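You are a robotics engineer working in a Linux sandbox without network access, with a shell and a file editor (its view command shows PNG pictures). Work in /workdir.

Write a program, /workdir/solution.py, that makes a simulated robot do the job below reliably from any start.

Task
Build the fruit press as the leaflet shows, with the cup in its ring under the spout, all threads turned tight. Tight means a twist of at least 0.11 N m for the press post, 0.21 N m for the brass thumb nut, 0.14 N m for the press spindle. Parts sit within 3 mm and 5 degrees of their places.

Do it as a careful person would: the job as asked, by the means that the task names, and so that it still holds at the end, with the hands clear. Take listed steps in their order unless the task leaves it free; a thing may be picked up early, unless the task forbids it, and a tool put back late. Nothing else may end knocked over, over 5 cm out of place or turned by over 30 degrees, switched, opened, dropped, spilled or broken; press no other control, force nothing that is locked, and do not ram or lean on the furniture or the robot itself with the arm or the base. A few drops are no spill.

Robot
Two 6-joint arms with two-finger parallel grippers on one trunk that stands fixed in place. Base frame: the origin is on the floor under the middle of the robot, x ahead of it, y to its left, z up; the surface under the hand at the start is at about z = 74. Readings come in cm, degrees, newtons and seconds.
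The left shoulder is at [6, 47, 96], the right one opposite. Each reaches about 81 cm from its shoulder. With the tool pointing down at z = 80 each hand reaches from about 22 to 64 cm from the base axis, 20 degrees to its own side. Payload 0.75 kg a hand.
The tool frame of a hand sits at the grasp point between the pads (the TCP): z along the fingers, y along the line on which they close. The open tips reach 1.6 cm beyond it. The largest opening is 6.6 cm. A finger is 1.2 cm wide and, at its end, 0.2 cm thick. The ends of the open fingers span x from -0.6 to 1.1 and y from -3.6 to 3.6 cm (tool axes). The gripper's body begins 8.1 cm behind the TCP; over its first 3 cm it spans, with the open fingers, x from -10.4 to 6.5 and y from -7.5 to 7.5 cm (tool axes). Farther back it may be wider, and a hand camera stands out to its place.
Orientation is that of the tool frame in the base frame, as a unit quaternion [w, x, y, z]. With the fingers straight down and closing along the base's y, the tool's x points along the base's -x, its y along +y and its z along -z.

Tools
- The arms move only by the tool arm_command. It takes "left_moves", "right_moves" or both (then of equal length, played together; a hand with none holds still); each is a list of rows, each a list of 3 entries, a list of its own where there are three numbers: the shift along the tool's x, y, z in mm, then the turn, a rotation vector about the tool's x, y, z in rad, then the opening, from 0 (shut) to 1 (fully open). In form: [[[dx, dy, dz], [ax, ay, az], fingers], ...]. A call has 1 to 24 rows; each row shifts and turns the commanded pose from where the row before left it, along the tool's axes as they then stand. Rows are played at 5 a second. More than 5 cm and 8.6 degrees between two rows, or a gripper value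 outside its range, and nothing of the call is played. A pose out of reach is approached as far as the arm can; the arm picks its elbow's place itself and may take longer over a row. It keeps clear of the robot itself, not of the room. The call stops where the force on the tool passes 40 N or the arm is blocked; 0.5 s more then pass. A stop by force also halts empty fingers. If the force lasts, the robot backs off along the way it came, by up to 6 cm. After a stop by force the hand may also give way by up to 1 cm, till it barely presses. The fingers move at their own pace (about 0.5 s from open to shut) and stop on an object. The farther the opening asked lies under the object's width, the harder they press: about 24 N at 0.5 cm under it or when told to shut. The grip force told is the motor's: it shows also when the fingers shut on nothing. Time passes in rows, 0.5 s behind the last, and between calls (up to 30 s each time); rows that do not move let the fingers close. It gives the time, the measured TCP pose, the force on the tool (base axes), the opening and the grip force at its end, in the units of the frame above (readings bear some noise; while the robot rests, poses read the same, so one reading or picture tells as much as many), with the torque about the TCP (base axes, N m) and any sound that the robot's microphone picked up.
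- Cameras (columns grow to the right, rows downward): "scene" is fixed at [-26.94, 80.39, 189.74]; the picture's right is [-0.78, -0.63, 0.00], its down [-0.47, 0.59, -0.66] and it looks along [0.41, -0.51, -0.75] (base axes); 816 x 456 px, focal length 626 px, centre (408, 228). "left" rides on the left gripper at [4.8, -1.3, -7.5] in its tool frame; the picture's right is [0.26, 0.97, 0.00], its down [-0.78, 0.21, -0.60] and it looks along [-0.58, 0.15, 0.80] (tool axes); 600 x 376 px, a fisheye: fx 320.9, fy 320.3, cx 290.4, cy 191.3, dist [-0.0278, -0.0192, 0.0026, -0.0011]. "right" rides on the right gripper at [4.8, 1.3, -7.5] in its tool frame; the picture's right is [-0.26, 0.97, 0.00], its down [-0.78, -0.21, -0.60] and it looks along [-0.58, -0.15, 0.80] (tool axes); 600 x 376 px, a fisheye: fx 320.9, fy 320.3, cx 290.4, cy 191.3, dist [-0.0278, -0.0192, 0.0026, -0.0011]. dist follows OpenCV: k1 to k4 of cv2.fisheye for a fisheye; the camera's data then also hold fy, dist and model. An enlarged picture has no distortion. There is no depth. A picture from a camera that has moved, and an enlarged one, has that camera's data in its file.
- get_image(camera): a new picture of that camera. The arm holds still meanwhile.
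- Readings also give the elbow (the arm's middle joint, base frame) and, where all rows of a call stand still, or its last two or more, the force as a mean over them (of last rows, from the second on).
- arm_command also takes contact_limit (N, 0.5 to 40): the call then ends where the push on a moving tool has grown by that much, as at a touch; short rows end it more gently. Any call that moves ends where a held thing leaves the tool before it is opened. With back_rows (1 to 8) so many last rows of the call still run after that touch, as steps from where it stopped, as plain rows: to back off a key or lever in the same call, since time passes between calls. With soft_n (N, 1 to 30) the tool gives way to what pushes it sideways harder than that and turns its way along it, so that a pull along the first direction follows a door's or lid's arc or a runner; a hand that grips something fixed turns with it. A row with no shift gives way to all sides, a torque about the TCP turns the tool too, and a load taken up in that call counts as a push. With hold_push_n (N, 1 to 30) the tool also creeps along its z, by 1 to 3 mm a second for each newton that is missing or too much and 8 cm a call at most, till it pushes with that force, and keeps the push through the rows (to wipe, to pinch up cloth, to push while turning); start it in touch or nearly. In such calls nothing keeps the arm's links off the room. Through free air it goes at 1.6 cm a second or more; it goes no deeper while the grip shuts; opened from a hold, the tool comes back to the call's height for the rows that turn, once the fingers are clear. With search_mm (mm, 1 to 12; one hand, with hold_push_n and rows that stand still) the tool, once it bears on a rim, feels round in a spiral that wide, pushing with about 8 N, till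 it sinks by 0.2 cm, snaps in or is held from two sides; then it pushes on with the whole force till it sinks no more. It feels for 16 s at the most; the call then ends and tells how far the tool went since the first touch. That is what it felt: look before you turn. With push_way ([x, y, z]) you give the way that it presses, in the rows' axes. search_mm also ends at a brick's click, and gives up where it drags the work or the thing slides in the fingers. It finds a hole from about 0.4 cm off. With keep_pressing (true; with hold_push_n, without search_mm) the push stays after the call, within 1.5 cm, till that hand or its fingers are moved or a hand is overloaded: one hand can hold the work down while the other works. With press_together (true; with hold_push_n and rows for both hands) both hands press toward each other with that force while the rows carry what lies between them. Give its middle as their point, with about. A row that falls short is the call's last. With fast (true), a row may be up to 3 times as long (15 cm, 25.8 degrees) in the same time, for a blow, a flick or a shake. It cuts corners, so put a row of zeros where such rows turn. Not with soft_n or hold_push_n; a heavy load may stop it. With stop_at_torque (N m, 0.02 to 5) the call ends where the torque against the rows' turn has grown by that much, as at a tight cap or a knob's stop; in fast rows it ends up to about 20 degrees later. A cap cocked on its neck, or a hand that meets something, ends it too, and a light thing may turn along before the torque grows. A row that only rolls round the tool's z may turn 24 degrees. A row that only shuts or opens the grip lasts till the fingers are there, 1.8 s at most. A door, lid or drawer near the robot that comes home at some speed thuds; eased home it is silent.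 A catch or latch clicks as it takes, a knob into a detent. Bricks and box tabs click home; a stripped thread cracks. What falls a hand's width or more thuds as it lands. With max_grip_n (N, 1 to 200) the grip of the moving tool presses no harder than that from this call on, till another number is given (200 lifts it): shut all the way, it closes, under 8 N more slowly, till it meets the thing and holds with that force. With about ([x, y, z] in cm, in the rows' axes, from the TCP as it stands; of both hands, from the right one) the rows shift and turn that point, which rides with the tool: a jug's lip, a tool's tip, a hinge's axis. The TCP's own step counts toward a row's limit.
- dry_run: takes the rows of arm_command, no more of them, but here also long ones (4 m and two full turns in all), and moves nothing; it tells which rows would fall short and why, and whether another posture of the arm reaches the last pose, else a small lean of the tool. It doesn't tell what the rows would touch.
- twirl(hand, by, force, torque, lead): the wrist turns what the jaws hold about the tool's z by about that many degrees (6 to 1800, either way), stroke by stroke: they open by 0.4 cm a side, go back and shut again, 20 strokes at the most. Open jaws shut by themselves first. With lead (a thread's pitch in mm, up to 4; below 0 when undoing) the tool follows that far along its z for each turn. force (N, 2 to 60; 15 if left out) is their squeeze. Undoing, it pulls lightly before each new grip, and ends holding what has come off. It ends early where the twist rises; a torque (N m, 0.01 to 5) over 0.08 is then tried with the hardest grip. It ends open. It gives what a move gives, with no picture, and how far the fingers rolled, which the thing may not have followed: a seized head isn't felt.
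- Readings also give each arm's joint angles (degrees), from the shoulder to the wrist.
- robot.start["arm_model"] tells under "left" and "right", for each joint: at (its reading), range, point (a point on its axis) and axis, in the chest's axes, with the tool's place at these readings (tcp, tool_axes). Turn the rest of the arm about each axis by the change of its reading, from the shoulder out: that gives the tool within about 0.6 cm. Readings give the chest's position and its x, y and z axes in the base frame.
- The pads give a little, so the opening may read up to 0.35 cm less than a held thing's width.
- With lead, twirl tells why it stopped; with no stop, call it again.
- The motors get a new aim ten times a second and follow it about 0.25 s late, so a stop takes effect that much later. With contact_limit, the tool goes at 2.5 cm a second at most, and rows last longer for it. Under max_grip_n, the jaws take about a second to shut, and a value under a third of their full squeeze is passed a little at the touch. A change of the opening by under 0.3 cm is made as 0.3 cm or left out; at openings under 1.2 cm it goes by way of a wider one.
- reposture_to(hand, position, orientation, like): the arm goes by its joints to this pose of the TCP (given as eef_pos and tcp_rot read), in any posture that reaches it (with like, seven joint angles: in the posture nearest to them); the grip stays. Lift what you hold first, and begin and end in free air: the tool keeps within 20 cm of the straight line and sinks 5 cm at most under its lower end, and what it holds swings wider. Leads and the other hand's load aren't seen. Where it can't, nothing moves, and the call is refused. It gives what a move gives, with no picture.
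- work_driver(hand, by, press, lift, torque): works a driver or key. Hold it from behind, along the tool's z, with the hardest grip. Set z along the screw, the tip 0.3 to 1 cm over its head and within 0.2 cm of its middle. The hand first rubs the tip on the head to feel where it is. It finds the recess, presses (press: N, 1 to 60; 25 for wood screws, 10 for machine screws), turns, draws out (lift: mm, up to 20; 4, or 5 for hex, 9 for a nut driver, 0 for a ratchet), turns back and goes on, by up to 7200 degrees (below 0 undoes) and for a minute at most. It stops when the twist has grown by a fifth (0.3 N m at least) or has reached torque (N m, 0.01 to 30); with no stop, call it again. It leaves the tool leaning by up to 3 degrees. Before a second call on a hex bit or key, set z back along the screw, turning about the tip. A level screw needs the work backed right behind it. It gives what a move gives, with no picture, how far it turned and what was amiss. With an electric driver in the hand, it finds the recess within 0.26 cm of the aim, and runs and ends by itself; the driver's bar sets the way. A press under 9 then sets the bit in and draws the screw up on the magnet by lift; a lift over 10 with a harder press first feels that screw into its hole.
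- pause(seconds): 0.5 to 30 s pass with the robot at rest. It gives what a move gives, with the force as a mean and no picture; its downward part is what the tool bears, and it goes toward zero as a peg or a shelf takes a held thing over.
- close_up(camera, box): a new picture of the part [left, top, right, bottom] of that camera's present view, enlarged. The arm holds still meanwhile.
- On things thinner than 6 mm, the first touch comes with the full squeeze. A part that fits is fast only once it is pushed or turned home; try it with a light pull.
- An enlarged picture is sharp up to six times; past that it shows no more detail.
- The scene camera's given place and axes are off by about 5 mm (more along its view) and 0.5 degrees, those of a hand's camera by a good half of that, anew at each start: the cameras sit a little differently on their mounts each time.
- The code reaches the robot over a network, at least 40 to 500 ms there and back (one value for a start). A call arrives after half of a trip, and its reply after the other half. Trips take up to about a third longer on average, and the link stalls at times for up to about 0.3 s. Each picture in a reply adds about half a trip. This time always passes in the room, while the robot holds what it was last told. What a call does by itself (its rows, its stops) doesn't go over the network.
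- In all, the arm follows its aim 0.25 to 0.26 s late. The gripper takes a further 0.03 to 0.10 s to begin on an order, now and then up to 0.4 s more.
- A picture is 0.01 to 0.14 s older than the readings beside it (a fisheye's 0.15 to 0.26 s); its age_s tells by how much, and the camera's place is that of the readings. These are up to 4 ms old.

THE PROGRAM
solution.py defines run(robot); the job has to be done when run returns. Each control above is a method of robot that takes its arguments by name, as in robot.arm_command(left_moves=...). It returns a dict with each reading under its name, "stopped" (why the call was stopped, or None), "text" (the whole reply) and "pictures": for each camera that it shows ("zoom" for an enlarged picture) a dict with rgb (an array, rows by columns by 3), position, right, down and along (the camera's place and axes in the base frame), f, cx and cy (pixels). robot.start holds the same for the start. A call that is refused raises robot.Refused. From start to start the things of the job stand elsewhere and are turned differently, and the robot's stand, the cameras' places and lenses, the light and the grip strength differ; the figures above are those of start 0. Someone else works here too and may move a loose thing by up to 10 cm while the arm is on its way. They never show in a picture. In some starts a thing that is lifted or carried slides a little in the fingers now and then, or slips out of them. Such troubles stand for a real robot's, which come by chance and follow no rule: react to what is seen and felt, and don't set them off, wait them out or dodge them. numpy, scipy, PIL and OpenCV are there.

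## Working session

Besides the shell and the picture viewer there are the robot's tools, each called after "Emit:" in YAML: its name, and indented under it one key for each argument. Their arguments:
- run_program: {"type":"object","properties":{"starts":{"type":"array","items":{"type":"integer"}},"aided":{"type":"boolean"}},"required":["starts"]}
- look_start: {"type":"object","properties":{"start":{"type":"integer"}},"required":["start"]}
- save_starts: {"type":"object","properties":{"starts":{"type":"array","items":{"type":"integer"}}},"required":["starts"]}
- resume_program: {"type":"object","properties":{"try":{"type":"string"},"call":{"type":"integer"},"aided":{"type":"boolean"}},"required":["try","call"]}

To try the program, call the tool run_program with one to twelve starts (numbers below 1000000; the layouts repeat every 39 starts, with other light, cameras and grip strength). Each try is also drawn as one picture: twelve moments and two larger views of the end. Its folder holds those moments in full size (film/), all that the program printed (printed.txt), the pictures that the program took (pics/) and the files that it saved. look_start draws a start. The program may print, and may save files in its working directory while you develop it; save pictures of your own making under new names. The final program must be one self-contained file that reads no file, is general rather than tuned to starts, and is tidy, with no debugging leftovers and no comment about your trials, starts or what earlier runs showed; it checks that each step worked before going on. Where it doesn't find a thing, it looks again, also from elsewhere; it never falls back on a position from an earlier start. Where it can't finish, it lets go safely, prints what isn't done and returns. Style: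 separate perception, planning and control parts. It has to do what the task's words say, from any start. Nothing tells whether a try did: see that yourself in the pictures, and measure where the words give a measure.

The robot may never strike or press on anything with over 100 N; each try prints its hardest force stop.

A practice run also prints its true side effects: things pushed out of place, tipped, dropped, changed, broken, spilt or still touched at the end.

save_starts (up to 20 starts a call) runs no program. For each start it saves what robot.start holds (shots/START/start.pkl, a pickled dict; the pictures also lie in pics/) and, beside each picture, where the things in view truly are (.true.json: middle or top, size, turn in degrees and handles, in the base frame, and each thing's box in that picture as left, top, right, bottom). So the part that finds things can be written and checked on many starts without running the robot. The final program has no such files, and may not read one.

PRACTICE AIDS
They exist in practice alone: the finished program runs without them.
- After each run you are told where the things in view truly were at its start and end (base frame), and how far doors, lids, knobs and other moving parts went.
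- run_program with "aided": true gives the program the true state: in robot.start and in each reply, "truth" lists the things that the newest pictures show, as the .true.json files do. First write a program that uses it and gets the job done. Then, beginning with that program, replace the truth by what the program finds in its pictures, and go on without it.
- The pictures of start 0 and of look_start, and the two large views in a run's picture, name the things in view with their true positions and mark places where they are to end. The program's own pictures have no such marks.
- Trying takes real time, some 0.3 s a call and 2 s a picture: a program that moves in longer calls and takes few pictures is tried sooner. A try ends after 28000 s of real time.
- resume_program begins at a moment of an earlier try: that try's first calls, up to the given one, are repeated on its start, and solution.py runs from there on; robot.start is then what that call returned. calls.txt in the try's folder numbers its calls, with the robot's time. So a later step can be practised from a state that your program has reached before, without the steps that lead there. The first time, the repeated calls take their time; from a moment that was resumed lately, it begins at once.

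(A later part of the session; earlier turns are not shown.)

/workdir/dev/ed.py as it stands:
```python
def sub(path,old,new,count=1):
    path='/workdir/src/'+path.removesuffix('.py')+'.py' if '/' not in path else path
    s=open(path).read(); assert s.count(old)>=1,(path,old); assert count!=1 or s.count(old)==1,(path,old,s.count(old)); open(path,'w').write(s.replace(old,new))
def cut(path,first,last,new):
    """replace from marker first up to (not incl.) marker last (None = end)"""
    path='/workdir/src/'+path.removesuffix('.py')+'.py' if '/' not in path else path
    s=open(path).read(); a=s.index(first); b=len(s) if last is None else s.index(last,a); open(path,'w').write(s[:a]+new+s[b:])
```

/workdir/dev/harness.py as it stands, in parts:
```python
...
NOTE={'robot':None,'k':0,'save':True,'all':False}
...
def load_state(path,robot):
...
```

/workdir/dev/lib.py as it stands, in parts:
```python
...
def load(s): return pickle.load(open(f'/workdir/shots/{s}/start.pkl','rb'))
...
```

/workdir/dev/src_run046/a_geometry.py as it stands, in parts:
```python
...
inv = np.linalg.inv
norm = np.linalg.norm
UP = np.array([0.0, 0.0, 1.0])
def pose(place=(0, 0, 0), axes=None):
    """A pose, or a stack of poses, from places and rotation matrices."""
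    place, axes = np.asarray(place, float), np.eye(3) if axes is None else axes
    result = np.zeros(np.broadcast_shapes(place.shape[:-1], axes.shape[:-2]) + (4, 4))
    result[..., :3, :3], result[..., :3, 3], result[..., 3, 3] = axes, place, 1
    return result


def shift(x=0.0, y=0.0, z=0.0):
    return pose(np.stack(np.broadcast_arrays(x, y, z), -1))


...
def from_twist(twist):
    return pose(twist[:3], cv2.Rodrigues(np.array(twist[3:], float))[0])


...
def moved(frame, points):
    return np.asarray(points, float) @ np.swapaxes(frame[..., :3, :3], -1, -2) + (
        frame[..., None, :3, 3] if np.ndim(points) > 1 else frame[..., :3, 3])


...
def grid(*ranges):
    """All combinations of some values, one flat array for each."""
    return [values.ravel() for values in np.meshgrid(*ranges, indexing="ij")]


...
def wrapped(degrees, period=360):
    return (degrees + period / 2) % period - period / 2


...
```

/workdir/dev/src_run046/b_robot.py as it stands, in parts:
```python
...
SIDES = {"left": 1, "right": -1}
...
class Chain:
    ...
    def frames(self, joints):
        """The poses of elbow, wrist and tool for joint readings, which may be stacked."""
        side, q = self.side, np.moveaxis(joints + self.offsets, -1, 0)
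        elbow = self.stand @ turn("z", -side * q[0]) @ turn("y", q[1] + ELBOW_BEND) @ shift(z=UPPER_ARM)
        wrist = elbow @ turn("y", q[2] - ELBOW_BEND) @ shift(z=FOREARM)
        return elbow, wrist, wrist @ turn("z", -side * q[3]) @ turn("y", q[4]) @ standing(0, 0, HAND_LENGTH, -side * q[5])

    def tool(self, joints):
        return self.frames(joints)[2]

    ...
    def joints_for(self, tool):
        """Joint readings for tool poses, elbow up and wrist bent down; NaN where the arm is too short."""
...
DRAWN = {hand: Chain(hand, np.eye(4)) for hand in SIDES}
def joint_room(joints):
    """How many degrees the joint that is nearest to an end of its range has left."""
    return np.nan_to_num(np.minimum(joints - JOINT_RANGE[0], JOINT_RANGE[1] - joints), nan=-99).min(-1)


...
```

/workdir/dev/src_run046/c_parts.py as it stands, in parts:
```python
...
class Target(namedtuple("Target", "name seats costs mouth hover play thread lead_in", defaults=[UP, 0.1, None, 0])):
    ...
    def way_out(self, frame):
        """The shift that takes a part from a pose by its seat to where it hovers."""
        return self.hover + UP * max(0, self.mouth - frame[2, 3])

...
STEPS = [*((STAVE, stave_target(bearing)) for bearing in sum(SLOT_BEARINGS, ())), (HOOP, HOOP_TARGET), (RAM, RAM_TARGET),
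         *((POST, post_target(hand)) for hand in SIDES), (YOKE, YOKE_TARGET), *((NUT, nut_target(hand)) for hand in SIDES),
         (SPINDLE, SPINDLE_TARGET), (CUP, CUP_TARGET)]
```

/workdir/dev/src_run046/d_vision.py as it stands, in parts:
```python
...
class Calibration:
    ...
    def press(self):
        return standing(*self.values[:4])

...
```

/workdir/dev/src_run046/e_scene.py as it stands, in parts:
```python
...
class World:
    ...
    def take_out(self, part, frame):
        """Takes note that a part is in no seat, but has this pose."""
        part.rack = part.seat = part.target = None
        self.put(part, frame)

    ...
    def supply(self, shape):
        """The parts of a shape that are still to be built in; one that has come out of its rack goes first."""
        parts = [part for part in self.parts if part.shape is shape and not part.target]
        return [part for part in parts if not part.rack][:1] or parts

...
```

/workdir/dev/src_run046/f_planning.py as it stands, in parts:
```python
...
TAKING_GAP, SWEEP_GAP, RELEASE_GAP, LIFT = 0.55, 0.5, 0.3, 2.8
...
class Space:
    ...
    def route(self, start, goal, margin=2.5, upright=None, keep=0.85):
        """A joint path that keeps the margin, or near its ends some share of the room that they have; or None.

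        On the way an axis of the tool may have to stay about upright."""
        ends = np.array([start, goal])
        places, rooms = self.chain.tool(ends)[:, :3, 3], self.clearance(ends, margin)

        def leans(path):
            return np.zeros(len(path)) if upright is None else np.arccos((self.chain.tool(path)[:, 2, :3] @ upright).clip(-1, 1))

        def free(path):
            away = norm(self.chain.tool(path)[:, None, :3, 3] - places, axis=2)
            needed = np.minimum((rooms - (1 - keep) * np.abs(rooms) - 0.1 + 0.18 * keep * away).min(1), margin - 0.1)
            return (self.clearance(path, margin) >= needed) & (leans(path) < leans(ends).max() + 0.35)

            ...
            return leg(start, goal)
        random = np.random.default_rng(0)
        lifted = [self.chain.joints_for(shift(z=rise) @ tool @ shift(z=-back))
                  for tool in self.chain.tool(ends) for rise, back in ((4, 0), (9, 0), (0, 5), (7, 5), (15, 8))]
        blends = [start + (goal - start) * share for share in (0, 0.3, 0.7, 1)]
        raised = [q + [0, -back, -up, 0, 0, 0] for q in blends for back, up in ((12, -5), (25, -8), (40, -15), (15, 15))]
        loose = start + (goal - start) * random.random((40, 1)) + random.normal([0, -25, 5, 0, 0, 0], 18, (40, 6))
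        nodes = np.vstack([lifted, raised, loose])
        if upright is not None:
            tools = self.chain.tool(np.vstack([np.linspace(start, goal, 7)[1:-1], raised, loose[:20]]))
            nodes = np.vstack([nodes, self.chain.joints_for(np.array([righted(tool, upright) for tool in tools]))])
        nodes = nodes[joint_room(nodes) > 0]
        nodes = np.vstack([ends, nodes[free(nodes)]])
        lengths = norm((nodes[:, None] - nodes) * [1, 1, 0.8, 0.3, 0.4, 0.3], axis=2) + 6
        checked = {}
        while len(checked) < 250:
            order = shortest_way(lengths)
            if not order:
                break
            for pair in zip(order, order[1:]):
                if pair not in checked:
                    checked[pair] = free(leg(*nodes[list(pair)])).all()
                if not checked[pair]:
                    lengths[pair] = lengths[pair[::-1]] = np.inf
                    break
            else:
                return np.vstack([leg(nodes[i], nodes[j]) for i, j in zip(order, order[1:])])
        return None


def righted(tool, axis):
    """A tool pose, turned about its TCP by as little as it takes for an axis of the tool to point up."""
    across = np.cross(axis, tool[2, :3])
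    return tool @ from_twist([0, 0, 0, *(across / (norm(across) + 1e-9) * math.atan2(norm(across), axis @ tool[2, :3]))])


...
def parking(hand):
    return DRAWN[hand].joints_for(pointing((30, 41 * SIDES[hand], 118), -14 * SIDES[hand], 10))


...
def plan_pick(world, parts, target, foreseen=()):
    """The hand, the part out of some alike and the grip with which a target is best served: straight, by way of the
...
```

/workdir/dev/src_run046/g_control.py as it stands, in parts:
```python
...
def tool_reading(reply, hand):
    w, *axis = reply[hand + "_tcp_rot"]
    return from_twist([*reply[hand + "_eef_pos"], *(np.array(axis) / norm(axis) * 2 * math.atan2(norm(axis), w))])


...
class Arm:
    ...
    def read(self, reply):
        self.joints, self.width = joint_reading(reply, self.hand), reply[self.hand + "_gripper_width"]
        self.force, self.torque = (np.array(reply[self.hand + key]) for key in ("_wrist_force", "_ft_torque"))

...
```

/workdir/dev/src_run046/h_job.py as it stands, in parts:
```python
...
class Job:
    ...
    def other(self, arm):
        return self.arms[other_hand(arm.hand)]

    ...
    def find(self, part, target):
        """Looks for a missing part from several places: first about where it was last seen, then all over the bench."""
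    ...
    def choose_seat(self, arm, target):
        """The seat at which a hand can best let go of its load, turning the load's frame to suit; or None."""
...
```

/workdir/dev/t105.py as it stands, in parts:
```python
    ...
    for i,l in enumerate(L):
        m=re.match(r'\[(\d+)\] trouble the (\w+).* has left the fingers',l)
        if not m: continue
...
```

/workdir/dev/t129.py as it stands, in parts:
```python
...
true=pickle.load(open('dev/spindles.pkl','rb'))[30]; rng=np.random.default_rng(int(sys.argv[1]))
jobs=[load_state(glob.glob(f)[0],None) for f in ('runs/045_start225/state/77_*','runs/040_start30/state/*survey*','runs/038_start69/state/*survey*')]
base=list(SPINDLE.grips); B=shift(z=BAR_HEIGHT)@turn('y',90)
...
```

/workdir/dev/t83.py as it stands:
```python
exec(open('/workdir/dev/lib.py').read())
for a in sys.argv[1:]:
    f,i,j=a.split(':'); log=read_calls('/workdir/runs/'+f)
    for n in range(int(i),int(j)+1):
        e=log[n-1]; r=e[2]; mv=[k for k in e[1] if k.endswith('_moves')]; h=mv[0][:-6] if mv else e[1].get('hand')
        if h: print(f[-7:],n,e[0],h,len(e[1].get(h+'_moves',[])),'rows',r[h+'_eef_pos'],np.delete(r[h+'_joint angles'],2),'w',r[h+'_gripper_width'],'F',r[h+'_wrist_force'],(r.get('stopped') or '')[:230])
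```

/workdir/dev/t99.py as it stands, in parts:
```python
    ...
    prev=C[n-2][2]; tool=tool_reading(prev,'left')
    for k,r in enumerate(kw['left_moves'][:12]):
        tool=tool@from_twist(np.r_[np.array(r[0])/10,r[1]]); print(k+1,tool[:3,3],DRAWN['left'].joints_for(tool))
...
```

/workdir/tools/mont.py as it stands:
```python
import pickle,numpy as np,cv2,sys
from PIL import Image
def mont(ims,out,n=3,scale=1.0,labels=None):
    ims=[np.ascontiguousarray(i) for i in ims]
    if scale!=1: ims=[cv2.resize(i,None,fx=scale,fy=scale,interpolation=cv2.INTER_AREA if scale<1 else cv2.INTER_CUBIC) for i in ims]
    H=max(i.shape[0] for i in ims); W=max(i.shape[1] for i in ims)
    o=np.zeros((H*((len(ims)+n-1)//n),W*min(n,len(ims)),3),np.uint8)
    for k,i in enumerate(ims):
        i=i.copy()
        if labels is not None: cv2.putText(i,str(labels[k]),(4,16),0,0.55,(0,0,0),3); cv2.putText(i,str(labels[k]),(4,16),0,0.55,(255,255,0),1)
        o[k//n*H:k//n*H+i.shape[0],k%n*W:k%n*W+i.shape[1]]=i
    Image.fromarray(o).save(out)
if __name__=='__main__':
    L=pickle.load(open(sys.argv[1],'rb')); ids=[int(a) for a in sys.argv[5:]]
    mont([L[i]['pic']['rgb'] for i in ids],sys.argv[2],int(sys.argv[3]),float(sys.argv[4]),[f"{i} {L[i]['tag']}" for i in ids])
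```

View /tmp/m.png

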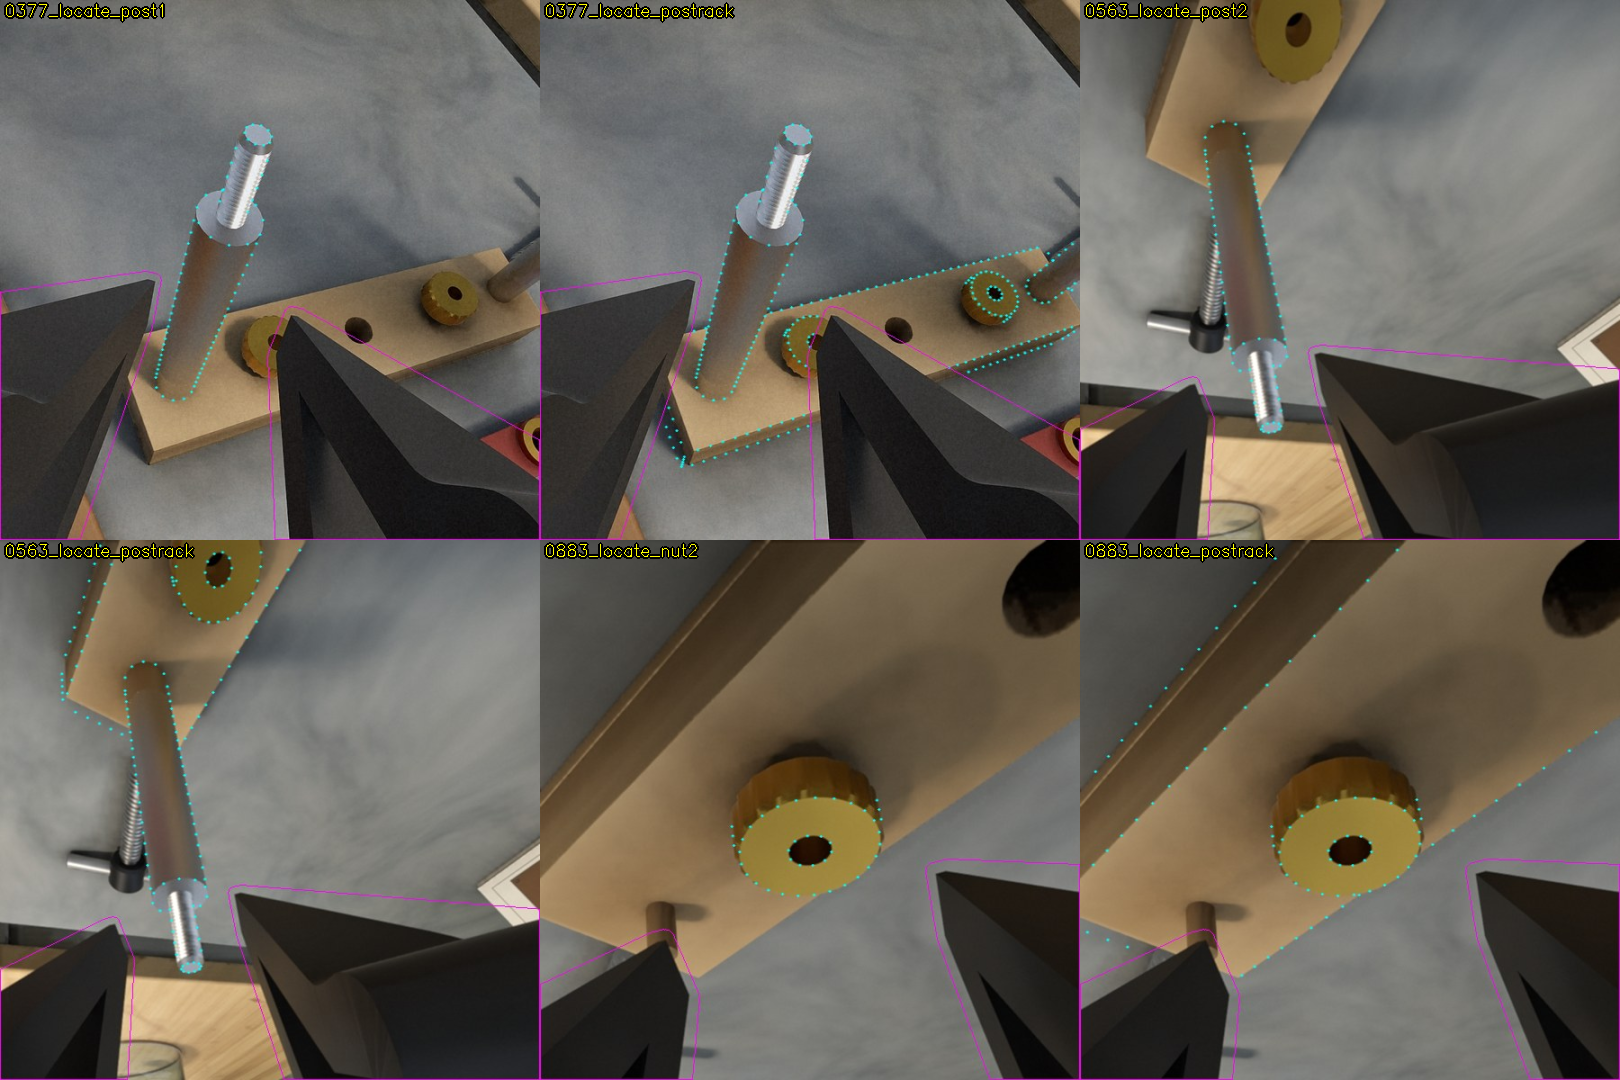

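```bash
cd /workdir; export OMP_NUM_THREADS=1 OPENBLAS_NUM_THREADS=1; cat > dev/t132.py <<'EOF'
exec(open('/workdir/dev/lib.py').read())
rows=[]
for d in sorted(glob.glob('/workdir/runs/04[56]_start*')):
    sent={'left':None,'right':None}; prev={}
    with open(d+'/calls.pkl','rb') as f:
      k=0
      while True:
        try: name,kw,r=pickle.load(f)
        except EOFError: break
        k+=1
        if name=='reposture_to':
            sent[kw['hand']]=tool_reading({'a_tcp_rot':kw['orientation'],'a_eef_pos':kw['position']},'a')
        for hand in SIDES:
            if hand+'_moves' in kw and sent[hand] is not None:
                for s,t,o in kw[hand+'_moves']: sent[hand]=sent[hand]@from_twist([*np.array(s)/10,*t])
                q=np.delete(r[hand+'_joint angles'],2); c=DRAWN[hand].joints_for(sent[hand]); stop=r.get('stopped')
                e,w,t=DRAWN[hand].frames(q); sh=DRAWN[hand].stand[:3,3]
                rad=[norm((x[:3,3]-sh)[:2]) for x in (e,w,t@shift(z=-10))]
                rows.append((d[-12:],k,hand,q,wrapped(c-q),rad,q[1]-prev.get(hand,q)[1],r[hand+'_gripper_width'],kw[hand+'_moves'][-1][2],stop,r[hand+'_wrist_force']))
                if stop or 'out of reach' in r['text']: sent[hand]=None
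            if hand+'_joint angles' in r: prev[hand]=np.delete(r[hand+'_joint angles'],2)
pickle.dump(rows,open('/tmp/lag.pkl','wb'))
for r in rows:
    if r[4][1]<-3.9 or (r[9] and 'blocked' in r[9]): print(r[0],r[1],r[2],r[3],'lag',r[4][1:3],'rad',np.round(r[5]),'moved %.1f'%r[6],r[7],r[8]==0,(r[9] or '')[-22:],r[10])
R=np.array([(r[5][2],r[4][1],r[6]) for r in rows if r[6]<-0.5 and not r[9]])
for lo in range(50,76,2):
    m=(R[:,0]>=lo)&(R[:,0]<lo+2)
    if m.any(): print(lo,m.sum(),np.percentile(R[m,1],[0,10,50]))
EOF
python dev/t132.py | cut -c1-220
```

```text
045_start206 358 left [  61.5   60.5   43.4  -50.6   27.3 -122.4] lag [-4.78 -0.5 ] rad [29. 58. 66.] moved -0.7 1.72 True  [3.3, -5.7, -6.9]
045_start209 141 left [ 11.6  48.2  51.   40.6  71.  -80. ] lag [ -5.58 -10.44] rad [26. 56. 58.] moved -3.3 0.0 True s now the measured one [-2.5, 1.0, -0.7]
045_start209 204 right [  61.3   44.3   24.   -10.4  109.3 -123.2] lag [-5.41  7.79] rad [25. 53. 54.] moved 0.9 2.07 False  [-0.9, -3.1, -2.6]
045_start223 959 right [ 33.5  43.3  44.3  16.8  84.7 -70.9] lag [-7.13 11.45] rad [25. 55. 56.] moved -2.1 2.84 True s now the measured one [-1.6, -0.5, -2.8]
045_start225 611 left [ 57.4  50.9  38.4 -36.1  83.6  77. ] lag [-3.96  2.1 ] rad [27. 57. 59.] moved -0.3 2.81 False  [0.5, -1.6, -2.1]
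045_start230 667 right [53.2 49.5 38.8  5.9 64.4 -1.4] lag [-15.71   5.15] rad [27. 57. 61.] moved -0.2 2.97 True s now the measured one [-1.6, -1.3, -2.8]
045_start233 587 left [ 40.3  40.   76.9  54.6  49.3 -88. ] lag [-18.11  13.75] rad [24. 51. 55.] moved -18.6 0.0 True s now the measured one [0.2, 0.2, -0.6]
046_start245 382 left [  61.7   61.2   43.6  -52.7   27.6 -120.7] lag [-5.32 -1.3 ] rad [29. 58. 66.] moved -0.2 1.71 True  [4.9, -9.4, -9.2]
046_start245 384 left [  61.6   61.1   43.7  -54.6   26.6 -119.4] lag [-3.99 -1.69] rad [29. 58. 66.] moved -0.1 1.71 True  [2.1, -4.1, -7.3]
046_start245 385 left [  61.6   61.    43.3  -53.2   27.2 -120.1] lag [-5.1 -1. ] rad [29. 58. 66.] moved -0.1 1.71 True  [6.1, -12.4, -9.6]
046_start245 387 left [  61.5   60.9   42.9  -54.9   26.2 -119.2] lag [-4.61 -1.56] rad [29. 58. 66.] moved -0.1 1.71 True  [3.3, -7.8, -7.9]
046_start245 388 left [  61.6   60.6   43.7  -52.9   27.5 -120.5] lag [-4.7  -0.56] rad [29. 58. 66.] moved -0.3 1.71 True  [4.9, -11.2, -7.9]
046_start245 399 left [  61.5   61.8   42.1  -51.5   27.6 -122.2] lag [-5.28 -1.19] rad [29. 58. 66.] moved -0.1 1.71 True  [4.6, -8.2, -7.9]
046_start245 401 left [  61.4   61.7   41.9  -53.7   26.8 -121.1] lag [-4.09 -1.21] rad [29. 58. 67.] moved 0.0 1.71 True  [2.2, -2.3, -6.2]
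046_start245 402 left [  61.4   61.6   42.5  -51.6   27.7 -121.9] lag [-5.09 -0.77] rad [29. 58. 66.] moved -0.1 1.71 True  [7.0, -12.9, -8.8]
046_start245 404 left [  61.3   61.5   42.1  -52.5   26.7 -122.2] lag [-4.61 -1.53] rad [29. 58. 66.] moved -0.1 1.71 True  [2.6, -5.6, -8.3]
046_start245 405 left [  61.4   61.4   42.8  -51.9   27.4 -121.1] lag [-4.88 -1.06] rad [29. 58. 66.] moved -0.1 1.71 True  [7.0, -14.5, -9.0]
046_start245 416 left [ 51.6  61.1  42.1  31.9  21.9 -39.4] lag [-5.31 -0.88] rad [29. 58. 67.] moved -0.1 1.69 True  [6.2, -5.9, -7.8]
046_start245 418 left [ 51.5  61.   42.   33.5  20.3 -40.7] lag [-4.13 -1.81] rad [29. 58. 67.] moved 0.0 1.71 True  [4.8, -4.5, -5.8]
046_start245 419 left [ 51.6  60.9  42.6  32.2  21.2 -39.9] lag [-5.13 -0.49] rad [29. 58. 67.] moved -0.1 1.73 True  [10.3, -10.4, -8.2]
046_start245 421 left [ 51.5  60.8  41.1  32.6  20.2 -39.8] lag [-4.67 -0.68] rad [29. 58. 67.] moved -0.1 1.71 True  [4.1, -5.9, -6.8]
046_start245 422 left [ 51.5  60.8  42.6  32.3  21.7 -39.8] lag [-5.03 -0.49] rad [29. 58. 67.] moved 0.0 1.73 True  [8.8, -9.0, -7.0]
046_start245 433 left [ 51.5  61.5  43.3  34.   20.5 137.7] lag [-5.49 -1.36] rad [29. 58. 67.] moved 0.0 1.71 True  [7.9, -8.7, -10.3]
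046_start245 435 left [ 51.4  61.4  42.9  35.8  19.2 136.2] lag [-4.11 -1.32] rad [29. 58. 67.] moved 0.0 1.71 True  [2.6, -3.3, -6.1]
046_start245 436 left [ 51.5  61.3  43.5  34.1  20.2 138. ] lag [-5.29 -0.8 ] rad [29. 58. 67.] moved -0.1 1.71 True  [11.1, -12.0, -9.2]
046_start245 438 left [ 51.5  61.2  42.4  35.4  18.8 137.3] lag [-4.67 -1.04] rad [29. 58. 67.] moved -0.1 1.71 True  [4.9, -5.5, -7.6]
046_start245 439 left [ 51.5  61.1  43.1  33.3  20.3 138.8] lag [-5.1  -0.38] rad [29. 58. 67.] moved -0.1 1.71 True  [10.4, -10.8, -9.3]
046_start245 449 left [ 51.5  62.8  40.2  31.6  21.5 140.7] lag [-5.45 -1.01] rad [29. 59. 67.] moved 0.0 1.71 True  [6.2, -7.1, -8.6]
046_start245 1255 left [ 45.7  29.4  73.  -16.   34.2  18.5] lag [0.3  0.61] rad [20. 49. 56.] moved 0.2 0.0 True s now the measured one [-0.1, -1.0, 0.4]
046_start247 313 left [  30.6   19.4   86.9   42.2   63.9 -104.3] lag [-17.88  28.63] rad [16. 44. 47.] moved 0.0 1.59 False s now the measured one [-2.1, 1.1, -0.4]
046_start247 789 right [  36.5   29.7   90.7    3.2   68.  -133.7] lag [ -6.47 -14.97] rad [20. 46. 45.] moved -1.6 0.0 True s now the measured one [-1.0, 0.4, -2.2]
046_start248 385 left [ 55.3  58.2  54.  -74.3  17.7  76.8] lag [-36.69  19.43] rad [29. 56. 65.] moved -0.7 1.73 True s now the measured one [-1.5, 2.3, -1.8]
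046_start264 639 right [ 44.9  22.8  96.   -1.3  61.5 -22.7] lag [-4.17 -7.5 ] rad [17. 43. 43.] moved -4.3 0.0 True s now the measured one [0.1, -0.6, -2.7]
50 576 [-3.42 -2.35 -2.06]
52 795 [-3.34 -2.46 -2.14]
54 1282 [-3.33 -2.55 -2.23]
56 961 [-3.6  -2.59 -2.25]
58 537 [-3.3  -2.69 -2.29]
60 274 [-3.59 -2.75 -2.41]
62 92 [-3.82 -2.79 -2.45]
64 17 [-3.21 -2.98 -2.56]
66 6 [-4.78 -4.14 -3.18]
```

```bash
cd /workdir; export OMP_NUM_THREADS=1 OPENBLAS_NUM_THREADS=1; tail -12 runs/046_start249/printed.txt; grep -n "cup" runs/046_start249/notes.txt | head -20 | cut -c1-200; python dev/t83.py 046_start249:1042:1056 | cut -c1-200; cat dev/t123.py | head -30; python dev/t123.py | tail -40
```

```text
 HEARD 1053 thud, thud; 
 FAIL cup 1065 Again: the cup has to be found again: it no longer lies where it did.

 FAIL cup 1075 Again: the cup has to be found again: it is no longer where it was.

 FAIL cup 1088 Again: the cup has to be found again: it is no longer where it was.

 FAIL cup 1101 Again: the cup has to be found again: it is no longer where it was.

 FAIL cup 1112 Not done, since the cup has to be found again: it no longer lies where it did: cup.

calls 1116 cpu 128
26:[71] search cup supports=[0.73]
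753:[1042] pick cup left cost=0.04 gap=0.55 width=5.45 at=[0.  0.  2.5] tilt=9.83
754:[1045] locate cup support=0.90 colour=1 seen=105 err=[-0.03  0.03 -0.13 -0.28 -0.08 -0.  ]
756:[1048] closed cup width=5.44 wanted=5.45 error=[ 0.01 -0.07 -0.09  0.19  0.02  0.11] grip=32.80
758:[1049] seat cup cost=0.02 seat=0
760:[1052] trouble the cup has left the fingers 
761:[1061] search cup supports=[0.04 0.17 0.22 0.23 0.43]
763:[1065] loose cup supports=[0.49 0.33] counts=[126. 132.] err=[ 2.   -0.64  1.06 -0.09  7.19  0.08] lean=73.84
764:[1065] trouble the cup has to be found again: it no longer lies where it did 
765:[1069] search cup supports=[0.2  0.24 0.3  0.28 0.54]
767:[1073] loose cup supports=[0.57 0.4 ] counts=[146. 114.] err=[ 1.21 -0.09 -0.12 -0.28 -4.72 -0.  ] lean=84.01
768:[1073] pick cup left cost=0.62 gap=0.55 width=5.45 at=[0.  0.  2.5] tilt=44.11
769:[1075] locate cup support=0.16 colour=1 seen=136 err=[-0.01  0.07  0.22  0.38  0.61 -0.04]
770:[1075] trouble the cup has to be found again: it is no longer where it was 
771:[1082] search cup supports=[0.3  0.24 0.29 0.33 0.46]
773:[1086] loose cup supports=[0.28 0.57] counts=[105. 152.] err=[ 0.09 -0.01  0.06  0.38  4.39 -0.  ] lean=84.16
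774:[1086] pick cup left cost=0.62 gap=0.55 width=5.45 at=[0.  0.  2.5] tilt=39.16
775:[1088] locate cup support=0.14 colour=1 seen=137 err=[ 0.07  0.57  0.37  2.96 -0.1  -0.27]
776:[1088] trouble the cup has to be found again: it is no longer where it was 
777:[1095] search cup supports=[0.37 0.26 0.32 0.27 0.55]
tart249 1043 arm_command left 16 rows [58.36, 40.41, 109.62] [ 5.5 11.9 73.9  5.  61.5 36.7] w 6.56 F [5.0, -0.6, 2.0] 
tart249 1044 arm_command left 15 rows [45.94, 60.41, 82.67] [-22.2  25.2 102.1   9.7  53.1  59.4] w 6.56 F [0.2, 0.6, 1.0] 
tart249 1046 arm_command left 5 rows [45.92, 60.0, 79.4] [-21.8  28.9 103.4  10.6  48.2  58.7] w 6.56 F [-0.2, 0.5, 0.4] 
tart249 1047 arm_command left 4 rows [45.92, 59.61, 77.69] [-21.4  31.  104.   11.3  45.6  58. ] w 6.56 F [0.1, 0.8, 1.9] 
tart249 1048 arm_command left 1 rows [45.89, 59.56, 77.57] [-21.3  31.1 104.   11.4  45.5  58. ] w 5.44 F [-0.8, -0.6, 2.5] 
tart249 1049 arm_command left 6 rows [45.92, 59.47, 80.15] [-21.3  28.  103.3  11.   49.7  58.8] w 5.44 F [-0.5, -0.2, -3.3] 
tart249 1050 arm_command right 10 rows [41.35, -7.66, 90.01] [ 29.2  38.6  82.2  63.8  72.3 -58.9] w 1.96 F [0.5, -1.1, 0.8] 
tart249 1051 arm_command left 22 rows [46.89, 40.42, 89.64] [ 8.7 18.2 97.5  1.  66.1  3.4] w 5.44 F [0.9, -0.9, -3.0] 
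tart249 1052 arm_command left 22 rows [38.82, 25.58, 99.44] [ 37.6   8.8  91.9  -8.8  81.9 -50.3] w 0.0 F [-0.2, -0.9, -1.6] stopped in row 20 (left hand): the held thing left the tool; the commanded 
tart249 1053 reposture_to left 0 rows [38.82, 25.57, 99.44] [ 37.5   8.8  91.9  -8.8  81.9 -50.3] w 0.0 F [0.5, 0.3, -0.6] 
tart249 1054 arm_command left 1 rows [38.82, 25.58, 99.45] [ 37.5   8.8  91.9  -8.8  81.9 -50.3] w 0.0 F [1.7, 0.0, -0.1] 
tart249 1055 arm_command left 1 rows [38.81, 25.58, 99.45] [ 37.5   8.8  91.9  -8.8  81.9 -50.3] w 0.6 F [0.9, 0.3, 0.1] 
tart249 1056 arm_command left 5 rows [38.82, 25.35, 101.35] [ 37.8   8.5  88.5  -8.7  85.6 -50.3] w 0.6 F [1.5, 1.4, -1.3] 
import glob,re,collections
C=collections.defaultdict(lambda:[0,0]); per=[]
for f in sorted(glob.glob('/workdir/runs/0*/notes.txt')):
    r=int(f.split('/')[-2][:3])
    if r<38 or r in (39,44): continue
    key=None; n=0; picks=0
    for l in open(f):
        m=re.match(r'\[(\d+)\] pick (\w+).* width=([\d.]+) at=\[(.*)\] tilt=([\d.]+)',l)
        if m: key=(m[2],m[3],round(float(m[4].split()[2])*2)/2,round(float(m[5])/10)*10); C[key][0]+=1; n0=int(m[1]); picks+=1
        if 'left the fingers' in l and key: C[key][1]+=1; n+=1; per.append((f.split('/')[-2],key,int(l[1:l.index(']')])-n0))
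for k in sorted(C): 
    if C[k][0]>8 or C[k][1]: print(k,C[k])
for p in per: print(p)
('stave', '1.00', 8.5, 60) [17, 0]
('stave', '2.90', 9.5, 10) [25, 0]
('stave', '2.90', 9.5, 20) [16, 0]
('stave', '2.90', 9.5, 30) [32, 0]
('stave', '2.90', 9.5, 40) [21, 0]
('stave', '2.90', 9.5, 50) [2, 2]
('yoke', '3.00', 1.0, 0) [24, 1]
('yoke', '3.00', 1.0, 30) [9, 0]
('yoke', '3.00', 1.0, 40) [37, 2]
('yoke', '3.00', 1.0, 50) [8, 1]
('038_start58', ('hoop', '1.53', 1.5, 10), 10)
('038_start58', ('ram', '2.90', 10.0, 40), 6)
('040_start6', ('nut', '3.00', 1.0, 40), 8)
('041_start2', ('hoop', '1.53', 1.5, 20), 9)
('041_start23', ('post', '1.80', 10.5, 10), 8)
('041_start23', ('nut', '3.00', 1.0, 60), 7)
('043_start156', ('yoke', '3.00', 1.0, 40), 14)
('043_start180', ('ram', '2.90', 10.0, 30), 7)
('043_start182', ('cup', '5.45', 2.5, 10), 9)
('043_start192', ('post', '1.80', 10.5, 40), 10)
('045_start200', ('yoke', '3.00', 1.0, 40), 10)
('045_start204', ('nut', '3.00', 1.0, 50), 7)
('045_start209', ('stave', '2.90', 9.5, 50), 7)
('045_start209', ('stave', '2.90', 9.5, 50), 8)
('045_start226', ('hoop', '1.53', 1.5, 30), 7)
('045_start226', ('nut', '3.00', 1.0, 0), 7)
('045_start233', ('yoke', '3.00', 1.0, 50), 9)
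('046_start245', ('nut', '3.00', 1.0, 0), 6)
('046_start245', ('nut', '3.00', 1.0, 20), 12)
('046_start247', ('hoop', '1.53', 1.5, 20), 8)
('046_start247', ('nut', '3.00', 1.0, 10), 9)
('046_start247', ('spindle', '1.40', 5.5, 10), 11)
('046_start248', ('nut', '3.00', 1.0, 20), 11)
('046_start249', ('cup', '5.45', 2.5, 10), 10)
('046_start252', ('ram', '2.90', 10.0, 20), 10)
('046_start252', ('nut', '3.00', 1.0, 10), 7)
('046_start261', ('post', '1.80', 10.5, 0), 10)
('046_start261', ('cup', '5.45', 2.5, 10), 10)
('046_start263', ('nut', '3.00', 1.0, 20), 6)
('046_start264', ('yoke', '3.00', 1.0, 0), 9)
```

View /workdir/runs/046_start249/film.png

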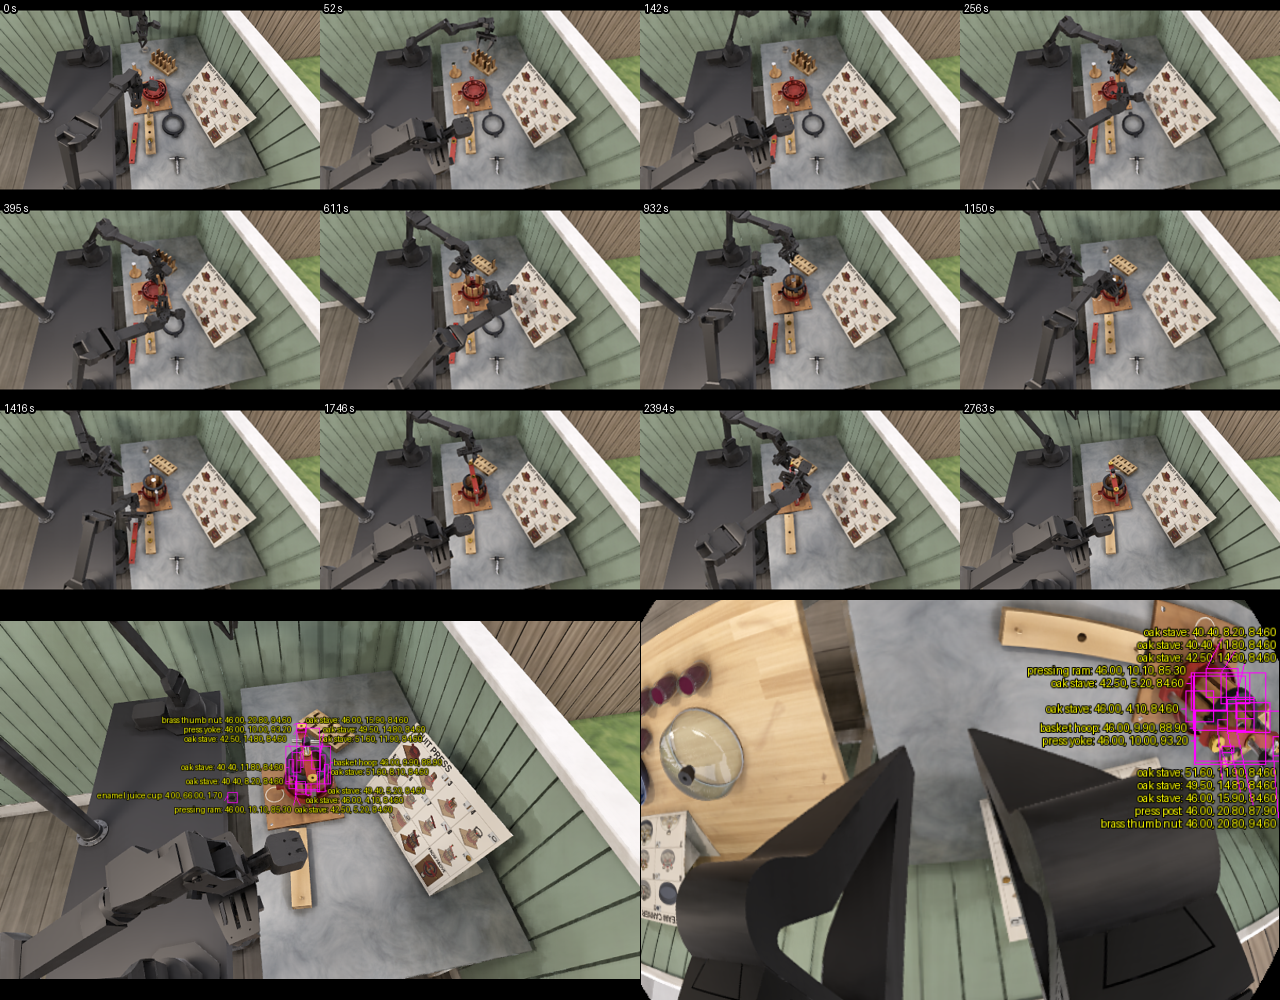

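```bash
cd /workdir; export OMP_NUM_THREADS=1 OPENBLAS_NUM_THREADS=1; cat > dev/t133.py <<'EOF'
exec(open('/workdir/dev/lib.py').read())
import re
for d in sorted(glob.glob('/workdir/runs/04[0-356]_start*')):
    try: notes=open(d+'/notes.txt').read().splitlines()
    except: continue
    ev=[]; closed=None
    for i,l in enumerate(notes):
        m=re.match(r'\[(\d+)\] closed (\w+)',l)
        if m: closed=int(m[1])
        m=re.match(r'\[(\d+)\] trouble the (\w+).* has left the fingers',l)
        if m:
            f=next((x for x in notes[i:] if '] found' in x),'')
            ev.append((closed,int(m[1]),m[2],f[f.find('at='):][:70]))
    if not ev: continue
    L=[]
    with open(d+'/calls.pkl','rb') as f:
        while True:
            try: n,kw,r=pickle.load(f); r.pop('pictures',0); L.append((n,kw,r))
            except EOFError: break
    ok='Not done' not in open(d+'/printed.txt').read()
    for a,b,name,f in ev:
        hand='left' if 'left_moves' in L[a-1][1] else 'right'
        p0,p1=(np.array(L[k-1][2][hand+'_eef_pos']) for k in (a,b))
        print(d[-12:],name,'dt %.1f'%(L[b-1][2]['t']-L[a-1][2]['t']),'from',p0.round(),'to',p1.round(),f,'OK' if ok else 'FAIL')
EOF
python dev/t133.py | cut -c1-200; grep -n "def between" -A12 src/a_geometry.py
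```

```text
s/040_start6 nut dt 7.7 from [ 39. -25.  78.] to [ 43. -22.  85.]  FAIL
s/041_start2 hoop dt 8.4 from [ 45. -20.  76.] to [ 46. -15.  90.] at=[ 49.04 -15.93  74.17] yaw=-179.06 lean=0.17 OK
/041_start23 post dt 1.8 from [ 39. -36.  88.] to [ 39. -36.  91.] at=[ 38.81 -35.54  76.72] yaw=92.12 lean=0.05 OK
/041_start23 nut dt 2.2 from [ 38. -18.  79.] to [ 38. -18.  81.] at=[ 38.1  -19.63  76.76] yaw=92.33 lean=0.48 OK
043_start156 yoke dt 9.8 from [ 27. -24.  76.] to [ 33. -10.  98.] at=[27.42  3.93 75.11] yaw=85.09 lean=0.09 FAIL
043_start180 ram dt 4.2 from [45. 35. 84.] to [50. 28. 97.] at=[44.93 29.95 73.82] yaw=-0.00 lean=0.28 OK
043_start182 cup dt 7.4 from [37. 51. 78.] to [37. 47. 81.] at=[36.73 46.65 74.45] yaw=0.00 lean=0.09 OK
043_start192 post dt 15.2 from [ 36. -13.  88.] to [ 54.  16. 102.] at=[60.21  4.35 74.81] yaw=-132.48 lean=90.31 OK
045_start200 yoke dt 7.0 from [ 34. -29.  75.] to [ 39. -21.  89.] at=[ 38.86 -22.93  74.54] yaw=82.77 lean=3.50 OK
045_start204 nut dt 2.2 from [ 43. -24.  79.] to [ 43. -24.  81.] at=[ 42.66 -25.09  76.68] yaw=-0.05 lean=1.67 FAIL
045_start209 stave dt 1.6 from [60. 29. 85.] to [60. 29. 88.] at=[60.29 27.67 74.78] yaw=86.50 lean=0.43 FAIL
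045_start209 stave dt 7.2 from [60. 29. 85.] to [62. 23. 92.] at=[60.29 19.84 76.82] yaw=53.99 lean=97.22 FAIL
045_start226 hoop dt 2.2 from [ 64. -14.  76.] to [ 64. -13.  79.] at=[ 68.48 -18.79  73.87] yaw=163.76 lean=0.24 OK
045_start226 nut dt 2.1 from [ 48. -14.  79.] to [ 48. -14.  82.] at=[ 48.4  -14.75  76.28] yaw=0.34 lean=8.84 OK
045_start233 yoke dt 8.6 from [ 41. -11.  77.] to [42. -0. 88.] at=[40.82 -8.55 74.55] yaw=80.18 lean=4.80 OK
046_start245 nut dt 2.2 from [ 51. -20.  79.] to [ 51. -20.  82.] at=[ 50.45 -19.19  76.47] yaw=-0.02 lean=7.57 OK
046_start245 nut dt 2.0 from [38.  0. 76.] to [38.  0. 78.] at=[37.69  0.78 73.71] yaw=0.02 lean=2.07 OK
046_start247 hoop dt 7.3 from [ 49. -37.  77.] to [ 49. -37.  80.] at=[ 53.69 -33.36  73.74] yaw=106.54 lean=0.12 OK
046_start247 nut dt 7.8 from [ 38. -22.  79.] to [ 40. -21.  84.] at=[ 45.34 -19.73  73.64] yaw=0.00 lean=1.02 OK
046_start247 spindle dt 1.4 from [29. -5. 77.] to [29. -5. 79.] at=[ 29.6  -10.47  74.29] yaw=-174.64 lean=84.69 OK
046_start248 nut dt 7.7 from [56. 16. 96.] to [56. 16. 98.] at=[56.32 15.34 93.81] yaw=-0.40 lean=0.30 FAIL
046_start249 cup dt 16.3 from [46. 60. 78.] to [39. 26. 99.] at=[32.97 29.02 77.14] yaw=-84.83 lean=66.62 FAIL
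046_start252 ram dt 11.3 from [34. 26. 85.] to [37. 22. 97.] at=[32.01 26.37 73.64] yaw=-0.00 lean=0.38 OK
046_start252 nut dt 1.6 from [ 38. -29.  79.] to [ 38. -29.  82.] at=[ 39.04 -28.64  76.83] yaw=92.52 lean=1.24 OK
046_start261 post dt 14.6 from [ 37. -43.  88.] to [ 43. -28.  94.] at=[ 43.06 -29.42  73.98] yaw=0.02 lean=0.88 OK
046_start261 cup dt 16.1 from [29. 42. 78.] to [30. 30. 85.] at=[30.09 35.66 74.35] yaw=-0.00 lean=0.10 OK
046_start263 nut dt 1.7 from [ 39. -24.  79.] to [ 39. -24.  82.] at=[ 38.64 -24.03  76.4 ] yaw=0.23 lean=6.60 OK
046_start264 yoke dt 10.0 from [ 38. -23.  76.] to [ 37. -17.  87.] at=[ 39.77 -18.4   73.85] yaw=73.93 lean=1.33 OK
116:def between(first, second, shares):
117-    twist = to_twist(inv(first) @ second)
118-    return np.array([first @ from_twist(twist * share) for share in shares])
119-
120-
121-class Solids:
122-    """A set of blocks and tubes. An item is (pose of the middle, half sizes, bore); a block's bore is below zero."""
123-
124-    def __init__(self, items):
125-        self.inward = inv(np.array([item[0] for item in items]).reshape(-1, 4, 4))
126-        self.half = np.array([item[1] for item in items], float).reshape(-1, 1, 3)
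127-        self.bore = np.array([item[2] for item in items], float).reshape(-1, 1)
128-
```

```bash
cd /workdir; export OMP_NUM_THREADS=1 OPENBLAS_NUM_THREADS=1; cat > dev/t134.py <<'EOF'
exec(open('/workdir/dev/lib.py').read())
import os
NOTE['save']=False
def cases():
    out=[]
    for d in sorted(glob.glob('/workdir/runs/04[56]_start*')):
        st=sorted((s for s in glob.glob(d+'/state/*') if 'stuck' not in s),key=lambda s:int(os.path.basename(s).split('_')[0]))
        for k,s in enumerate(st[:19]):
            if k in (0,1,2,3,4,6,7,8): continue
            job=load_state(s,None); W=job.world; shape,target=STEPS[k]
            if W.missing: continue
            cost,hand,part,variant,grip,gap=plan_pick(W,W.supply(shape),target)
            if not np.isfinite(cost): continue
            arm=job.arms[hand]; arm.joints=arm.chain.joints_for(shift(z=LIFT)@part.pose@variant@grip.tool)
            arm.load,arm.in_tool,arm.load_width,arm.width,arm.opening=part,inv(grip.tool),grip.width,grip.width,0
            o=job.other(arm); o.joints=parking(o.hand); W.take_out(part,None)
            seat=job.choose_seat(arm,target)
            if seat is None: continue
            goal=arm.chain.joints_for(W.press@pose(target.way_out(seat))@seat@inv(arm.in_tool))
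            out.append((s,target.name,hand,arm.joints,goal,arm.in_tool,W.parts.index(part),grip.width))
    return out
if not os.path.exists('/tmp/routes.pkl'): pickle.dump(cases(),open('/tmp/routes.pkl','wb'))
import collections
S=collections.defaultdict(list)
for s,name,hand,q0,q1,in_tool,k,w in pickle.load(open('/tmp/routes.pkl','rb')):
    job=load_state(s,None); W=job.world; arm=job.arms[hand]; part=W.parts[k]
    arm.joints=q0; arm.load,arm.in_tool,arm.load_width,arm.width,arm.opening=part,in_tool,w,w,0
    o=job.other(arm); o.joints=parking(o.hand); W.take_out(part,None)
    t=time.time(); path=job.route(arm,q1,2.5); t=time.time()-t
    if path is None: S[name.split()[-1][:7] if 'stave' not in name else 'stave'].append([np.nan]*5); continue
    P=moved(arm.chain.tool(path)@in_tool,part.shape.middle); Z=(arm.chain.tool(path)@in_tool)[:,2,3]-74
    L=norm(np.diff(P,axis=0),axis=1)
    S[name.split()[-1][:7] if 'stave' not in name else 'stave'].append([Z.max(),np.average(Z[1:],weights=L),(P[:,0]-W.press[0,3]+21.5).min(),L.sum(),t])
for k,v in S.items():
    v=np.array(v); print('%-8s'%k,len(v),'none',np.isnan(v[:,0]).sum(),'max z',np.nanpercentile(v[:,0],[50,90,100]).round(),'mean z',np.nanpercentile(v[:,1],[50,90]).round(1),'edge',np.nanpercentile(v[:,2],[0,10,50]).round(),'len',np.nanpercentile(v[:,3],[50,100]).round(),'t %.2f %.2f'%(np.nanmean(v[:,4]),np.nanmax(v[:,4])))
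EOF
time python dev/t134.py
```

```text
stave    46 none 0 max z [14. 20. 26.] mean z [10.1 13.2] edge [13. 15. 19.] len [39. 60.] t 0.11 0.36
hoop     18 none 0 max z [22. 30. 35.] mean z [15.4 18.3] edge [21. 21. 22.] len [44. 68.] t 0.14 0.55
ram      23 none 0 max z [22. 30. 31.] mean z [16.  18.4] edge [-4.  8.  9.] len [47. 65.] t 0.08 0.40
post     45 none 0 max z [17. 32. 47.] mean z [12.  19.9] edge [-1. 11. 14.] len [47. 88.] t 0.28 1.11
yoke     14 none 0 max z [26. 32. 38.] mean z [18.9 19.7] edge [-6. -3.  5.] len [57. 73.] t 0.24 0.39
nut      38 none 0 max z [26. 34. 42.] mean z [18.2 24. ] edge [-18.  12.  14.] len [ 51. 106.] t 0.21 1.26
cup      19 none 0 max z [20. 31. 38.] mean z [11.6 19.3] edge [-7.  3.  5.] len [ 56. 119.] t 0.89 3.66
spindle  13 none 0 max z [32. 37. 42.] mean z [20.1 23.5] edge [ 0.  3. 15.] len [61. 77.] t 0.17 0.36
real	4m56.247s
user	4m53.645s
sys	0m0.793s
```

```bash
cd /workdir; export OMP_NUM_THREADS=1 OPENBLAS_NUM_THREADS=1; cat > /tmp/e.py <<'EOF'
exec(open('/workdir/dev/ed.py').read())
sub('f_planning','''        On the way an axis of the tool may have to stay about upright."""
        ends =''','''        With a load, whose upright axis is given in the tool's frame, the way is also kept low and over the bench."""
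        ends =''')
cut('f_planning','''        if upright is not None:
            tools = self.chain.tool(np.vstack([np.linspace''','''        checked = {}''','''        if upright is not None:
            shares, asides, rises = grid(np.linspace(0, 1, 5), (-7, 0, 7), (0.5, 3, 7, 12, 17, 22))
            way, low = places[1] - places[0], self.chain.tool(start + np.outer(shares, goal - start))
            low[:, :3, 3] = places[0] + np.outer(shares, way) + np.outer(asides, np.cross(way, UP) / (norm(way[:2]) + 0.1))
            low[:, 2, 3] = places[:, 2].min() + rises
            tools = [*low, *self.chain.tool(np.vstack([raised, loose[:20]]))]
            nodes = np.vstack([nodes, self.chain.joints_for(np.array([righted(tool, upright) for tool in tools]))])
        nodes = nodes[joint_room(nodes) > 0]
        nodes = np.vstack([ends, nodes[free(nodes)]])
        lengths = norm((nodes[:, None] - nodes) * [1, 1, 0.8, 0.3, 0.4, 0.3], axis=2) + 6
        if upright is not None:
            ahead, _, above = (self.chain.tool(nodes)[:, :3, 3] - places.min(0)).T
            hazards = above.clip(0) + 3 * (-ahead).clip(0)
            lengths *= 1 + (hazards[:, None] + hazards) / 12
''')
EOF
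python /tmp/e.py; time python dev/t134.py
```

```text
stave    46 none 0 max z [11. 15. 21.] mean z [ 8.  10.6] edge [16. 17. 19.] len [36. 70.] t 0.19 0.76
hoop     18 none 0 max z [20. 22. 25.] mean z [14.1 15.5] edge [11. 20. 22.] len [43. 61.] t 0.35 0.96
ram      23 none 0 max z [20. 27. 31.] mean z [13.7 16.7] edge [7. 8. 9.] len [44. 65.] t 0.30 0.63
post     45 none 0 max z [15. 35. 47.] mean z [11.3 20.9] edge [ 0. 10. 14.] len [44. 88.] t 0.61 1.89
yoke     14 none 0 max z [25. 26. 26.] mean z [16.4 17.4] edge [1. 3. 5.] len [55. 74.] t 0.82 1.77
nut      38 none 0 max z [23. 29. 38.] mean z [14.7 20.7] edge [ 9. 12. 14.] len [47. 82.] t 0.67 2.19
cup      19 none 0 max z [ 9. 38. 40.] mean z [ 5.2 21.2] edge [-7.  3.  5.] len [ 51. 119.] t 1.41 3.99
spindle  13 none 0 max z [25. 28. 29.] mean z [15.4 19.6] edge [ 0.  3. 14.] len [47. 81.] t 0.39 1.19
real	2m3.307s
user	2m2.483s
sys	0m0.566s
```

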